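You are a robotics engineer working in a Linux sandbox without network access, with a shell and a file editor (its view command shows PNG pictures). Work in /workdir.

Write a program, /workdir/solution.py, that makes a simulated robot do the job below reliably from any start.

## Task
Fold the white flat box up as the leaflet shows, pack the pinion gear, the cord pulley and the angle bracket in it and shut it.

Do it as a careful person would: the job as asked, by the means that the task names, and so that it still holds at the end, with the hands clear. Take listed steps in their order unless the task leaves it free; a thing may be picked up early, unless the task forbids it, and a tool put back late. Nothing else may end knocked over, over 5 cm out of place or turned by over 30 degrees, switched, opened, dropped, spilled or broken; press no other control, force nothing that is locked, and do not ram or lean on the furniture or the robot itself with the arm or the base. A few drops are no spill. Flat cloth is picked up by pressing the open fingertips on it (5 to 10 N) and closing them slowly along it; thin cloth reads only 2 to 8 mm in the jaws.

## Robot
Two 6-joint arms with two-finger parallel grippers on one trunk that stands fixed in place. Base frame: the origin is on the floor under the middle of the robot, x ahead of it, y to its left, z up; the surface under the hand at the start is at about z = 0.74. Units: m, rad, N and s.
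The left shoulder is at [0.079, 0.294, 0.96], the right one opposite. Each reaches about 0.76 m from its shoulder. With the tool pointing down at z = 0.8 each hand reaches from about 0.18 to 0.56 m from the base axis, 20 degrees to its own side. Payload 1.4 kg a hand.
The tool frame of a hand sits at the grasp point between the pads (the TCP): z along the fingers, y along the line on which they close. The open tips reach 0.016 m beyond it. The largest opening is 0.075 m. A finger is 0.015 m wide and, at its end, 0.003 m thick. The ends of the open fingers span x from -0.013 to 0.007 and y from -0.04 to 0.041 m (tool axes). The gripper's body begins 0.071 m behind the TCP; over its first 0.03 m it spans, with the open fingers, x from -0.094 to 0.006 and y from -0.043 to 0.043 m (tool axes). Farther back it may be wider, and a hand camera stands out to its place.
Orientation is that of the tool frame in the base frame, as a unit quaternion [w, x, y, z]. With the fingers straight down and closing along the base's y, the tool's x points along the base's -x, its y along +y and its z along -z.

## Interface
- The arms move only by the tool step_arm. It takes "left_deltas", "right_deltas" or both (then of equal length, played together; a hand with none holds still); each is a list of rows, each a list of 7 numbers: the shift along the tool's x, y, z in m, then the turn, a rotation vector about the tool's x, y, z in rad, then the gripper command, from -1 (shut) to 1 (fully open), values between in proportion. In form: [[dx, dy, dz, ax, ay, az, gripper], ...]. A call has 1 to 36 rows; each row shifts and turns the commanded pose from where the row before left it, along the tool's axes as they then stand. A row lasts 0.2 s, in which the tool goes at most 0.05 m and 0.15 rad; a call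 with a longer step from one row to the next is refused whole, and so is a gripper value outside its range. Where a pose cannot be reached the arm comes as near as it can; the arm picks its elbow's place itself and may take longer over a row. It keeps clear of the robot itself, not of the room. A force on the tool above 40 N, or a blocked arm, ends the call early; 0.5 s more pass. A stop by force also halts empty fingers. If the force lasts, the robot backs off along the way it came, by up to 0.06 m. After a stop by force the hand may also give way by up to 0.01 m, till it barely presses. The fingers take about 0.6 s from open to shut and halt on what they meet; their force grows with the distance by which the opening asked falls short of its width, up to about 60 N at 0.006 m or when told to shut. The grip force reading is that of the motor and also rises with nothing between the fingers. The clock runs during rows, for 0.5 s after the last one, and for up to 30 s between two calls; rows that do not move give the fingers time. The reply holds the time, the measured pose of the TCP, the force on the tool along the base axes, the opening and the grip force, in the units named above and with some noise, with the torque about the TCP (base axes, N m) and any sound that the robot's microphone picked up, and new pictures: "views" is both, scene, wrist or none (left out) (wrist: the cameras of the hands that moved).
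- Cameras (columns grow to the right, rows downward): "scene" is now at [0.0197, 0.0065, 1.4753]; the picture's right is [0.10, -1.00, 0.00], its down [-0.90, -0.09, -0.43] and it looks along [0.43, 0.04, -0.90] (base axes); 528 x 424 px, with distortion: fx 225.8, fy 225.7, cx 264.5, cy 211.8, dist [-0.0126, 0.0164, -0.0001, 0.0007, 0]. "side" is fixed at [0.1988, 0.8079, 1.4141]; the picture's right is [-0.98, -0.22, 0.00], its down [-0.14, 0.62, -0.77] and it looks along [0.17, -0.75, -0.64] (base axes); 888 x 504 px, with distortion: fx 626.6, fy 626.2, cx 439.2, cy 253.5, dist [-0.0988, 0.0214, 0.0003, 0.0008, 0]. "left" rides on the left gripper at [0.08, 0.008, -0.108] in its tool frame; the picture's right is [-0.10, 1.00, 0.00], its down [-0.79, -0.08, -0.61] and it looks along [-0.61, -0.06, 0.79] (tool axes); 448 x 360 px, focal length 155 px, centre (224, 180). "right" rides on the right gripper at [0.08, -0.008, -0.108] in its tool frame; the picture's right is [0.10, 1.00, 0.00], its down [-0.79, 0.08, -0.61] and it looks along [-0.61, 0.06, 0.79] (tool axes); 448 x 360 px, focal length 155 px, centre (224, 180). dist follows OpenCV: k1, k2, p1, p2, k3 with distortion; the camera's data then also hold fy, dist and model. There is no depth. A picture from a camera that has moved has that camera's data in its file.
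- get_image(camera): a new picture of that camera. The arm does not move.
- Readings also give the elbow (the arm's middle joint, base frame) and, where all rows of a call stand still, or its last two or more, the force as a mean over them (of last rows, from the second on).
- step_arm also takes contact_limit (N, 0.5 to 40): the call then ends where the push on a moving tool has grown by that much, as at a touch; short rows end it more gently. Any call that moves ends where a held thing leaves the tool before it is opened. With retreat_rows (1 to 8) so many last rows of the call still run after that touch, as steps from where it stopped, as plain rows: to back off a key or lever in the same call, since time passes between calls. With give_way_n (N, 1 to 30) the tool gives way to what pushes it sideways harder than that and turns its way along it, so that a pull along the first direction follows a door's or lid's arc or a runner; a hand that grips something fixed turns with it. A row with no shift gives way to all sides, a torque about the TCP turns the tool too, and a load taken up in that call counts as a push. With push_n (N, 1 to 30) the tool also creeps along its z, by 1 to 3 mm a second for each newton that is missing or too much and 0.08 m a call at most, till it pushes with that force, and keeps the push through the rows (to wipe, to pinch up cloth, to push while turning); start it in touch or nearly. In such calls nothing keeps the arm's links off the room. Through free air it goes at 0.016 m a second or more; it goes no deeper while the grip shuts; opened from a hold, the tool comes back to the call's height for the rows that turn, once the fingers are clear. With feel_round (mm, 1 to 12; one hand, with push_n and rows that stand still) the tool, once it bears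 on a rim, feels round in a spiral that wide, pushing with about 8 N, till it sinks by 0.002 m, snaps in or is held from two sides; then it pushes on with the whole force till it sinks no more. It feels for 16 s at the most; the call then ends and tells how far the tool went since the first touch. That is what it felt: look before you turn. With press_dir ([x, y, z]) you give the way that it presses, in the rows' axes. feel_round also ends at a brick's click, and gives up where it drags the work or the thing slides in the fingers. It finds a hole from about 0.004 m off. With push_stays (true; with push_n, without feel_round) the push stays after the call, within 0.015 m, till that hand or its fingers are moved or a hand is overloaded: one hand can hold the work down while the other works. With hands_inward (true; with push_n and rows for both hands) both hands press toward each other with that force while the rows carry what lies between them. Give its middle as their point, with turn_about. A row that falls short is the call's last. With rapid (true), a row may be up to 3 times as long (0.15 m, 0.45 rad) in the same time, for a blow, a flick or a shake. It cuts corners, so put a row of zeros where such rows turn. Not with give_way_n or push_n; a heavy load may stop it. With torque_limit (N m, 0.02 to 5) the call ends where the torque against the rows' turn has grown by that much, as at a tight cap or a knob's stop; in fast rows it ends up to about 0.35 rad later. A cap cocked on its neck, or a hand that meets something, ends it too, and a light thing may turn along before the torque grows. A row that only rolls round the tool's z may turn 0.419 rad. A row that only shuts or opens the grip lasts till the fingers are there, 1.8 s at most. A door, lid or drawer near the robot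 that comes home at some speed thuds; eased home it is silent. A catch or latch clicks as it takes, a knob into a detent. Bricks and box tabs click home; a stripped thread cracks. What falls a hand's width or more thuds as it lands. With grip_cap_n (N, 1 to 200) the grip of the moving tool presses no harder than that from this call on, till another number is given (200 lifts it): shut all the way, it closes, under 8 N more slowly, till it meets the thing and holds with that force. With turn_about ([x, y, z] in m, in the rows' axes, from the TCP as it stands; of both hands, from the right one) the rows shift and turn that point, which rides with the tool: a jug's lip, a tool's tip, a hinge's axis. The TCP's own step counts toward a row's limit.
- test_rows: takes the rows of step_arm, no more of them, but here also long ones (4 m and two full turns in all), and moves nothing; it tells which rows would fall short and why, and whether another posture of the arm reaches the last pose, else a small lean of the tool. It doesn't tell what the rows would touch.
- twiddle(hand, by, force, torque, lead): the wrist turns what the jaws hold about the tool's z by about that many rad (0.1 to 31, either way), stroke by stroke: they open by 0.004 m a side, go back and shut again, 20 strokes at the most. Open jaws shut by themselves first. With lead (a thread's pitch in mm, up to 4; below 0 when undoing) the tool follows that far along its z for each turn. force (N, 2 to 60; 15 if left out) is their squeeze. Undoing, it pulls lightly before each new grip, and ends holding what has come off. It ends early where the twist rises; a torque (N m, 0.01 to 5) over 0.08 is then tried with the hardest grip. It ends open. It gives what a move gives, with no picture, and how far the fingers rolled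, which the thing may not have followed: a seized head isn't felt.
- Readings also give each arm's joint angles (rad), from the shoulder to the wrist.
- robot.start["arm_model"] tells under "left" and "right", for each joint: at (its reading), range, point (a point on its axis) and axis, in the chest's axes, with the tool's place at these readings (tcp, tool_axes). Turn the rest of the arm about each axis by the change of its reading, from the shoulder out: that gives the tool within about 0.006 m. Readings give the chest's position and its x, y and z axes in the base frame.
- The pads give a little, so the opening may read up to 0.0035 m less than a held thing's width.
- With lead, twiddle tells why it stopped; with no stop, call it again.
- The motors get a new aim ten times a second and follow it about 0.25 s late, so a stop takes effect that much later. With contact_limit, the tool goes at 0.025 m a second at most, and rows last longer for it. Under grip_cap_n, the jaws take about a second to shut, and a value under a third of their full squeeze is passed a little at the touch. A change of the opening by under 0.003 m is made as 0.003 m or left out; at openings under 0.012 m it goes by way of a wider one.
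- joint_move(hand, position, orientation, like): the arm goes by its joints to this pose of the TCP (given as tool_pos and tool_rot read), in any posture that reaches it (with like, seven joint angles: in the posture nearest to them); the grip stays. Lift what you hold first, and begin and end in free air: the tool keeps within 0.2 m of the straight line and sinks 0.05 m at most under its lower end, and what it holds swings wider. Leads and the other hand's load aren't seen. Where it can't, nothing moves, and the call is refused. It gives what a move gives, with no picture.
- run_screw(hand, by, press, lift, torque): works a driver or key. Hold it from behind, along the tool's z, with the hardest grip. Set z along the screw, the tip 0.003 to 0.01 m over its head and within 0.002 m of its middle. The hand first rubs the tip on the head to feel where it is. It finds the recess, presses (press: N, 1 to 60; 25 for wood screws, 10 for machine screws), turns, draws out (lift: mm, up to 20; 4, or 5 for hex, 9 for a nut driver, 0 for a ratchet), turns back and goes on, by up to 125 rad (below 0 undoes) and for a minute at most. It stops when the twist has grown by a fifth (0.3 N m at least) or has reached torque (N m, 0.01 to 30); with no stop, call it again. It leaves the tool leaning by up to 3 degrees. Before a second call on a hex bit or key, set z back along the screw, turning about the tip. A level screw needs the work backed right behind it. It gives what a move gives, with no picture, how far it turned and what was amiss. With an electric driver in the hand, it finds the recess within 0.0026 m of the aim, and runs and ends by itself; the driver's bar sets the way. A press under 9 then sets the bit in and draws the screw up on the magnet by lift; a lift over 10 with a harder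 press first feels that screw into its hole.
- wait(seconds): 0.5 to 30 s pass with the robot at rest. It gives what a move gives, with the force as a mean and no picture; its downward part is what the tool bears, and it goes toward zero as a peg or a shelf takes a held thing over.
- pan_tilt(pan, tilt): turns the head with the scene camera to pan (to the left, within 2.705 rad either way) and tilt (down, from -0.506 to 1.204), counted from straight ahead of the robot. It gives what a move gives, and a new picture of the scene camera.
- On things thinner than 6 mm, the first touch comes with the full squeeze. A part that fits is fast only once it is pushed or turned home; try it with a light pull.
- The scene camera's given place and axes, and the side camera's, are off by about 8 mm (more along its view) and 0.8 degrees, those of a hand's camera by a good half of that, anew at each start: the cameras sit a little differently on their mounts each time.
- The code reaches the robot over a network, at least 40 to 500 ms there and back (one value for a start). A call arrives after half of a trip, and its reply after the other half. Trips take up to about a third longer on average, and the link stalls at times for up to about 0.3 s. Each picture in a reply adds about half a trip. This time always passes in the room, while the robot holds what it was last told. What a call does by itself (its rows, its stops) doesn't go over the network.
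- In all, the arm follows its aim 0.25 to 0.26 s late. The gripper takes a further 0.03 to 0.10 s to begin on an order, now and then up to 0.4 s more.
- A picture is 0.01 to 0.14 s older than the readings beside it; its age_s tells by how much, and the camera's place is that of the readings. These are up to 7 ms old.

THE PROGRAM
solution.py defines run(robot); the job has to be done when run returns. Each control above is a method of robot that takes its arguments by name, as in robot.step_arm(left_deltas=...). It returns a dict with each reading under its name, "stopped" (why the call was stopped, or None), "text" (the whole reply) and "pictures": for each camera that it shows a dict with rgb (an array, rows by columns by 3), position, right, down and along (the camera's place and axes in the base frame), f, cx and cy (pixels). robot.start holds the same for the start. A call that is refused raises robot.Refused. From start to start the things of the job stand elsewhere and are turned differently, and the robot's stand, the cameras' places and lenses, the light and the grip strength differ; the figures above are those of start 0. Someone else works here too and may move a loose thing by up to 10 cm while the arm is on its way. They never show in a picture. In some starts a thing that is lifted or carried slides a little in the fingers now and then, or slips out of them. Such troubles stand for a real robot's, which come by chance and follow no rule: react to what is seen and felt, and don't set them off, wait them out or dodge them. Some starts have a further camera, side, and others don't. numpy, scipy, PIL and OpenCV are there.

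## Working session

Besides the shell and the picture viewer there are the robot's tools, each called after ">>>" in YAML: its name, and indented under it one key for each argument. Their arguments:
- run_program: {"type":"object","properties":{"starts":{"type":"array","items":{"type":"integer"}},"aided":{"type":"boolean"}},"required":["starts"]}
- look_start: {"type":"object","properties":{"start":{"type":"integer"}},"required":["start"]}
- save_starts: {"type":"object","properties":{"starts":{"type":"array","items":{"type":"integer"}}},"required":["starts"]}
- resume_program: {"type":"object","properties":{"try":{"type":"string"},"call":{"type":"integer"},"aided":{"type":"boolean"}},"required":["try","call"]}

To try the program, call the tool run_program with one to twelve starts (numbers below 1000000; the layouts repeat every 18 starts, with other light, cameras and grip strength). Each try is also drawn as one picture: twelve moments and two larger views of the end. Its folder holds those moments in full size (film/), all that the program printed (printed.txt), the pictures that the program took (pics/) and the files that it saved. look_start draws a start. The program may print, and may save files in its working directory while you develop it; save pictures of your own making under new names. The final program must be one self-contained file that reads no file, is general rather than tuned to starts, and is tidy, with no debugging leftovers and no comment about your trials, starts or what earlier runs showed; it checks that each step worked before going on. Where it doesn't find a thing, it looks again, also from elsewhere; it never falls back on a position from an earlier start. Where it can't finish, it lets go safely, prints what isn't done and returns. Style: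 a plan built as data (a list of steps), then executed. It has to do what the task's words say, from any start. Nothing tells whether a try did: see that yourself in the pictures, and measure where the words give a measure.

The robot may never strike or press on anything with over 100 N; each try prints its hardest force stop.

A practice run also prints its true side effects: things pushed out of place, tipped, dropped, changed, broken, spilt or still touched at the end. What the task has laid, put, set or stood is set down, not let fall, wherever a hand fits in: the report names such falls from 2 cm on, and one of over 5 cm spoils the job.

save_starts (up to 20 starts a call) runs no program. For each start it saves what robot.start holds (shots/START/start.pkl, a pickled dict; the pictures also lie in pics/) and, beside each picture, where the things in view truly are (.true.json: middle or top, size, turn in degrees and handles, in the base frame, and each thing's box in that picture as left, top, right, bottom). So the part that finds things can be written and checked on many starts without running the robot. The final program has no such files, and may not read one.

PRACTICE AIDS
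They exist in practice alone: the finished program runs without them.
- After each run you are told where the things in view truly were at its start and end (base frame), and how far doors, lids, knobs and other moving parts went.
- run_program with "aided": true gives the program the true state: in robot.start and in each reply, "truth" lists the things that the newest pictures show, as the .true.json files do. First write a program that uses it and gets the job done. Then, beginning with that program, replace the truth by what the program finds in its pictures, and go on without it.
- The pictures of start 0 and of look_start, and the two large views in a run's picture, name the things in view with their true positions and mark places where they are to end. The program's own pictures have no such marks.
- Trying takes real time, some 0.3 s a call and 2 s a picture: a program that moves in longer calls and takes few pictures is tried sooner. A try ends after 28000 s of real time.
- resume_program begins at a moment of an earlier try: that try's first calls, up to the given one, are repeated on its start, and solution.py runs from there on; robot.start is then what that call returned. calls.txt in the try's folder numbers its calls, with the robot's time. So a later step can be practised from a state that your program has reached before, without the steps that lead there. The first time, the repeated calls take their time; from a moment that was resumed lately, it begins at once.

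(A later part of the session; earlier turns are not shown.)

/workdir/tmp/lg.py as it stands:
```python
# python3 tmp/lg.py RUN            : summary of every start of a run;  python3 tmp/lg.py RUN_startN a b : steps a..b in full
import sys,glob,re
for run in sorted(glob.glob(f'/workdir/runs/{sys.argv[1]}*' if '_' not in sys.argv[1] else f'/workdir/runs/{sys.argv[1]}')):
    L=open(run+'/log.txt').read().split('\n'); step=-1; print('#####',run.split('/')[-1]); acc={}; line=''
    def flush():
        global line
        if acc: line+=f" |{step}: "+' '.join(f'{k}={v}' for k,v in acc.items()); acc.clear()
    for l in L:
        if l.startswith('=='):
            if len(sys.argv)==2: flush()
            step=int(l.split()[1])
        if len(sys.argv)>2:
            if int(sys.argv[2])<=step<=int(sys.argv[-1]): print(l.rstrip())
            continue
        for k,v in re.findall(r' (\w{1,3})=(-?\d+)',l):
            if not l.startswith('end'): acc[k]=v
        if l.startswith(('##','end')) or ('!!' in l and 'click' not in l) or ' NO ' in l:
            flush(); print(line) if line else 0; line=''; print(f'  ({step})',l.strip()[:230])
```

```bash
cd /workdir; f() { cut -c1-215 | sed -E 's/; the commanded pose.*//; s/\(the readings are from after the stop\)//'; }; python3 tmp/lg.py 073_start8 13 18 | f | head -90
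```

```text
##### 073_start8
== 13 roll the front over the ears (call 179, 435 s)
180 stand_front r[-8 -136 32]w64.2
181   see r ok 83/85 d[0 1 0] e[-7 4 0]
182 sweep l[-17 33 5]F[1 -1 -20]w0.0 r[-10 -79 30]F[0 5 1]w64.5 fw=59
183 sweep l[-17 33 5]F[1 -2 -20]w0.0 r[-10 -61 35]F[1 6 -2]w64.5 box[373 -27]-2 lfe=93 rfe=93 fw=91
184 roll_front r[-8 -62 28]F[1 4 1]w38.1
185 roll_front l[-18 35 4]F[1 0 -22]w0.0 r[-8 -65 21]F[-1 1 -4]w35.0 lfe=89 rfe=89 iw=5 wt=85 ls=88 fw=86
186 roll_front l[-18 35 4]F[1 0 -22]w0.0 r[-8 -67 19]F[-1 0 -11]w32.5 rs=90 iw=13 wt=98 ls=90
187 roll_front l[-18 35 4]F[1 0 -22]w0.0 r[-8 -65 16]F[0 -2 -8]w27.0 iw=40
   !! 188 ['stopped in row 4 (right hand): the held thing left the tool
191 roll_front l[-17 32 5]F[1 -2 -24]w0.0 r[-7 -64 16]F[0 -1 -3]w25.1 iw=49 fw=88
192 roll_front r[-6 -64 10]F[0 -1 -17]w22.3 iw=58
193 roll_front r[-5 -62 11]w8.7 rs=88 iw=110 wt=70 ls=88 fw=90
194 roll_front l[-9 124 51]w0.0
195 pry r[-6 -63 37]F[0 -3 -14]w11.5 iw=103 wt=78
   !! 196 ['heard: click, click', 'stopped in row 3 (right hand): the force on the tool passed its limit at 40 N 
## Could not roll the front over the ears: an arm was stopped in row 3 (right hand): the force on the tool passed its limit at 40 N 
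199 let_go l[-8 147 87]w75.0 r[-5 -49 51]w75.0 box[372 -25]-3 iw=100
201   see s ok 71/71 d[1 2 0] e[-6 3 1] fw~91/2(89) wt~82/40(79) iw~96/40(100)
== 14 press the tabs into their slots (call 201, 481 s)
202 seat_tabs r[-2 -59 78]w0.0
203   see r ok 144/145 d[-1 1 0] e[-7 4 1] wt~105/26(79) iw~87/29(100) lfe~83/1(89)
204 seat_tabs r[-3 -60 92]w0.0 iw=90 wt=89
205   see r ok 111/112 d[0 0 0] e[-7 4 1] lfe~83/1(89)
== 15 pack the pinion gear (call 206, 496 s)
      part gear [316 361 0] m0.95 [329 356 -119]
      part pulley [424 -359 0] m0.82 [422 -361 111]
      part bracket [325 -345 -62] m0.80 [324 -347 -70]
      part gear [311 363 0] m0.89 [329 356 -119]
      part pulley [418 -358 0] m0.89 [422 -361 111]
      part bracket [320 -345 -72] m0.91 [324 -347 -70]
210 pick l[-62 383 47]w60.8
      part gear [311 362 0] m0.97 [329 356 -119]
212 pick l[-67 384 0]w60.8
214 carry_over l[-53 0 51]w40.3 gear[320 -22 800]
215   see l ok 127/141 d[1 0 0] e[-6 4 2] lfe~83/2(89)
   !! 216 ['stopped in row 5 (left hand): the force on the tool passed its limit at 40 N 
## Could not pack the pinion gear: an arm was stopped in row 5 (left hand): the force on the tool passed its limit at 40 N 
219 let_go l[-62 382 6]w40.3 box[330 63]-18 gear[334 357 757] lbe=61
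220 set_down l[-66 382 0]F[0 0 -6]w40.3 gear[330 356 751]
221 set_down l[-64 380 62]w52.1
222 let_go l[-66 381 106]F[0 0 5]w75.0 r[-62 -273 190]w16.1
224   see s NO 6/85 d[0 0 0] e[36 -84 17] lbe~83/4(61) lfe~83/4(89)
224   see s ok 77/81 d[4 -1 3] e[-8 3 1] lbe~83/4(61) lfe~84/3(89)
224   see s ok 77/89 d[-25 6 -15] e[-5 2 2] lbe~83/4(61)
224   see s ok 77/78 d[22 -12 20] e[-10 4 1] lbe~83/4(61) lfe~83/4(89)
      part gear [315 360 0] m0.94 [330 355 -119]
      part pulley [423 -358 0] m0.78 [422 -361 111]
      part bracket [324 -346 -64] m0.79 [324 -347 -70]
      part gear [311 362 0] m0.90 [330 355 -119]
      part pulley [419 -357 0] m0.90 [422 -361 111]
      part bracket [321 -345 -72] m0.91 [324 -347 -70]
228 take_side r[85 19 70]w31.0
229   see r ok 90/108 d[-5 1 0] e[-13 4 1] lbe~83/4(61) lfe~84/3(89)
230 take_side r[86 15 23]w31.0
231 take_side r[86 14 21]w2.2 box[326 64]-18 rs=91
232 carry r[155 -37 20]w2.2 box[374 -32]-1
233 carry r[85 15 63]w25.1
234   see r ok 86/106 d[-9 1 0] e[-14 3 1] lbe~83/4(61)
236 pick l[-51 388 49]w60.8
      part gear [312 361 0] m0.97 [330 355 -119]
238 pick l[-55 389 1]w60.8
240 carry_over l[-55 -3 52]w40.3 gear[317 -34 800]
241   see l ok 129/144 d[6 -1 1] e[-7 2 2] lbe~83/4(61) lfe~84/1(89)
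242 set_down l[-57 3 6]F[1 0 -5]w40.3 gear[320 -31 754]
243 set_down l[-53 0 60]w52.4 box[375 -34]-1 gear[320 -33 754]
      part gear [317 -30 0] m0.87 [320 -33 -118]
== 16 pack the cord pulley (call 244, 562 s)
246 pick r[46 -328 49]w59.2
      part pulley [420 -359 0] m0.97 [422 -361 111]
248 pick r[48 -332 1]w59.2
250 carry_over r[-16 34 53]w36.9 pulley[359 2 801]
251   see r ok 137/150 d[2 -2 0] e[-6 2 2] lbe~83/4(61) lfe~84/2(89)
252 set_down r[-17 30 4]F[0 0 -4]w36.9 pulley[359 -4 753]
253 set_down r[-13 30 61]w49.0 pulley[359 -2 753]
      part pulley [355 0 0] m0.98 [359 -2 111]
== 17 pack the angle bracket (call 254, 583 s)
255 pick r[-58 -305 49]w49.0
      part bracket [320 -346 -68] m0.94 [324 -347 -70]
257 pick r[-57 -306 1]F[0 1 -5]w49.0
259 carry_over r[27 -7 52]w27.6 bracket[411 -41 803]
260   see r ok 95/100 d[-1 1 0] e[-7 3 2] lbe~83/4(61) lfe~84/2(89)
261 set_down r[26 -7 4]F[0 0 -4]w27.6 bracket[409 -41 754]
262 set_down r[27 -5 62]w39.7
      part bracket [405 -38 0] m0.93 [409 -41 -1]
== 18 raise the back (call 263, 601 s)
264 clasp r[-2 -56 76]w29.5
265   see r ok 105/115 d[1 -2 0] e[-5 1 1] lbe~83/4(61)
266 clasp r[-3 -57 19]w29.5
```

```bash
cd /workdir; f() { cut -c1-215 | sed -E 's/; the commanded pose.*//; s/\(the readings are from after the stop\)//'; }; python3 tmp/lg.py 073_start13 5 5 | f;  python3 tmp/lg.py 073_start13 13 14 | f; python3 tmp/lg.py 073_start0 11 11 | f
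```

```text
##### 073_start13
== 5 bring the box before the robot (call 40, 61 s)
 41 drag l[-77 26 62]w0.0 r[78 66 59]w0.0
 42   see r ok 120/124 d[-1 1 0] e[-1 -1 -2]
 43 drag l[-76 24 6]F[0 0 -11]w0.0 r[84 69 3]F[-1 0 -10]w0.0
      dz l -2.9
      dz r 0.3
 44 drag l[49 58 4]F[1 0 -4]w0.0 r[140 193 2]F[0 0 -2]w0.0 box[347 41]-110
 46   see s ok 95/95 d[-12 38 -21] e[-1 -3 -1]
 47 drag l[-78 33 60]w0.0 r[78 60 59]w0.0
 48   see r ok 112/116 d[0 1 0] e[-2 -1 -1]
   !! 49 ['stopped in row 6 (left hand): the force on the tool passed its limit at 40 N 
## Could not bring the box before the robot: an arm was stopped in row 6 (left hand): the force on the tool passed its limit at 40 N 
 52 let_go l[-82 32 49]w75.0 r[88 59 47]w75.0 box[346 34]-110
 54   see s ok 94/94 d[-1 -8 0] e[-2 -3 -1]
 55 drag l[-76 34 60]w0.0 r[80 59 59]w0.0
 56   see r ok 109/114 d[0 0 0] e[-2 -2 -1]
 57 drag l[-78 33 4]F[0 0 -10]w0.0 r[84 58 2]F[-1 0 -10]w0.0
      dz l -1.1
      dz r 0.8
 58 drag l[-61 30 3]F[0 0 -3]w0.0 r[79 113 3]F[0 0 -3]w0.0 box[355 14]-99
 60   see s ok 98/99 d[-5 10 -10] e[-2 -4 -1]
 61 drag l[-80 40 62]w0.0 r[76 51 60]w0.0
 62   see r ok 111/114 d[0 1 0] e[-2 -3 -1]
 63 drag l[-80 39 4]F[0 0 -10]w0.0 r[81 50 3]F[0 0 -9]w0.0
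      dz l -0.6
      dz r 0.3
 64 drag l[-77 36 3]F[0 0 -3]w0.0 r[81 74 3]F[0 0 -3]w0.0 box[359 8]-94
 66   see s ok 103/103 d[-1 4 -5] e[-2 -4 -1]
##### 073_start13
== 13 roll the front over the ears (call 206, 442 s)
207 stand_front r[-7 -134 33]w64.4
208   see r ok 81/84 d[1 2 0] e[1 -9 -2]
209 sweep l[-12 37 4]F[0 -2 -22]w0.0 r[-11 -77 28]F[1 4 3]w64.8 fw=59
210 sweep l[-12 37 4]F[0 -3 -22]w0.0 r[-11 -61 31]F[1 5 -1]w64.8 lfe=91 fw=91 rfe=95
211 roll_front r[-6 -62 27]F[0 3 1]w38.4 lfe=90
212 roll_front l[-12 37 4]F[0 -1 -23]w0.0 r[-7 -63 22]F[0 0 -4]w35.4 lfe=92 iw=5 wt=80 rfe=98 rs=87
213 roll_front l[-12 37 4]F[0 -1 -23]w0.0 r[-7 -67 19]F[-1 0 -10]w33.0 lfe=90 iw=12 wt=98 ls=90 rfe=93 rs=90
214 roll_front l[-12 37 4]F[0 -1 -23]w0.0 r[-7 -63 19]F[0 -1 -10]w29.9 iw=29
215 roll_front l[-12 37 4]F[0 -1 -23]w0.0 r[-7 -63 17]F[0 -1 -6]w23.5 iw=47 rfe=92
   !! 216 ['stopped in row 4 (right hand): the held thing left the tool
219 roll_front r[-8 -64 14]F[1 0 -17]w20.7 iw=56 rfe=90
220 roll_front r[-7 -61 15]w8.8 iw=110 wt=70 ls=88 rs=88
221 roll_front l[-10 126 48]w0.0 box[370 -8]0 t1 wt=72
   !! 222 ['heard: click, click']
222 pry r[-7 -63 37]F[0 -3 -15]w11.2 box[370 -10]0 iw=101 wt=80
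223 pry r[-7 -64 37]F[0 -3 -13]w14.8
   !! 224 ['stopped in row 3 (right hand): the force on the tool passed its limit at 40 N 
## Could not roll the front over the ears: an arm was stopped in row 3 (right hand): the force on the tool passed its limit at 40 N 
227 let_go l[-10 151 85]w74.6 r[-4 -48 53]w74.6 box[369 -4]0 iw=99
229   see s ok 91/92 d[-3 4 0] e[-1 -8 -1] fw~92/1(89) wt~82/40(80) iw~96/40(99) lfe~83/3(89) rfe~83/2(89)
== 14 press the tabs into their slots (call 229, 484 s)
230 seat_tabs r[-1 -58 78]w0.0
231   see r ok 133/133 d[0 1 0] e[-1 -7 -1] wt~103/26(80) iw~90/29(99) lfe~82/1(89) rfe~82/1(89)
232 seat_tabs r[0 -58 89]w0.0 iw=90 wt=88 fw=89
233   see r ok 112/114 d[0 0 0] e[-1 -7 -1] lfe~83/1(89) rfe~82/1(89)
##### 073_start0
== 11 crease the front wall's top (call 158, 345 s)
159 take_side r[88 14 67]F[-1 2 -5]w32.0 box[364 1]-90
160   see r ok 78/91 d[2 3 0] e[-10 5 1]
161 take_side r[89 14 22]w32.0
162 take_side r[89 14 22]w2.0 rs=92
163 carry r[23 100 22]w2.0 box[381 -35]-1
164 carry r[82 13 64]w25.1 rs=86
165   see r ok 79/90 d[-3 -2 0] e[-14 3 1]
166 get_under_front r[-52 -157 11]w40.9
167 take_side l[-86 27 65]F[0 -2 -5]w31.0
168   see l ok 73/78 d[0 -3 0] e[-14 0 1]
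169 take_side l[-87 26 23]F[0 -2 -5]w31.0
170 take_side l[-89 27 20]w2.0 box[379 -35]-1 ls=91
171 get_under_front l[-88 31 34]w2.0 r[-53 -157 5]w40.9 box[377 -35]-2 t4 ls=89
172 get_under_front r[-52 -125 6]w40.9
173 get_under_front l[-85 30 81]w25.1 box[379 -33]-1 t4 ls=86
174 hold l[3 -72 76]w0.0
   !! 175 ['stopped in row 11 (left hand): the arm was blocked
## Could not crease the front wall's top: an arm was stopped in row 11 (left hand): the arm was blocked
178 let_go l[-8 -39 35]w74.9 r[-54 -150 47]w74.9 box[379 -17]-1 rs=77
180   see s ok 85/86 d[1 18 -1] e[-11 1 0] wt~3/6(1)
181 get_under_front r[-50 -157 10]w41.9
182 take_side l[-86 24 63]w32.0
183   see l ok 72/73 d[-3 -1 0] e[-14 0 0]
184 take_side l[-86 24 18]w32.0
185 take_side l[-86 24 18]w2.0 ls=91
186 get_under_front l[-88 29 31]w2.0 r[-51 -157 3]w41.9 box[375 -15]-2 t4
187 get_under_front r[-50 -124 4]w41.9
188 get_under_front l[-85 29 81]w25.1 box[378 -14]-2 t3 ls=86 bw=2
189 hold l[3 -73 75]w0.0
190 hold l[-5 -72 4]F[1 0 -23]w0.0 box[377 -12]-2 iw=8 wt=9 fw=0 bw=-0
      dz l -0.8
191   see r ok 51/59 d[-1 1 0] e[-12 1 1]
192 crease_top r[-49 -130 2]w21.8
193 sweep l[-5 -78 3]F[1 0 -23]w0.0 r[-49 -121 19]F[-1 3 4]w11.9 iw=13 wt=31
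194 sweep l[-5 -78 3]F[1 -1 -23]w0.0 r[-50 -103 30]F[0 5 2]w11.9 iw=10 wt=77
195 sweep l[-5 -78 3]F[1 -1 -23]w0.0 r[-50 -95 31]F[0 8 -5]w12.9 iw=8 wt=93
   !! 197 ['stopped in row 4 (right hand): the held thing left the tool
200 crease_top l[-8 -78 4]F[2 0 -24]w0.0 r[-48 -131 63]F[0 -3 5]w28.1 box[379 -1]-3 iw=1 wt=54
201 crease_top l[3 -40 50]w0.0 box[381 -2]-2 rfe=84
202   see r ok 97/100 d[3 10 -1] e[-13 1 0] wt~51/2(54) rfe~90/3(84)
```

```bash
cd /workdir; ls; wc -l src/*; cat build.sh
```

```text
build.sh
dev
mk.sh
pics
runs
shots
solution.py
src
start0
tmp
   135 src/a_geo.py
   128 src/b_box.py
   358 src/c_arm.py
   379 src/d_eye.py
    79 src/e_parts.py
   231 src/f_job.py
   197 src/g_parts.py
   298 src/h_tray.py
   220 src/i_lid.py
    83 src/j_plan.py
    95 src/z_dev.py
  2203 total
# sh build.sh            -> final program;  sh build.sh dev ['python lines'] -> with the add-on
cd /workdir; cat src/[a-j]_*.py > solution.py
if [ "$1" = dev ]; then cat src/z_dev.py >> solution.py; echo "$2" >> solution.py; fi
```

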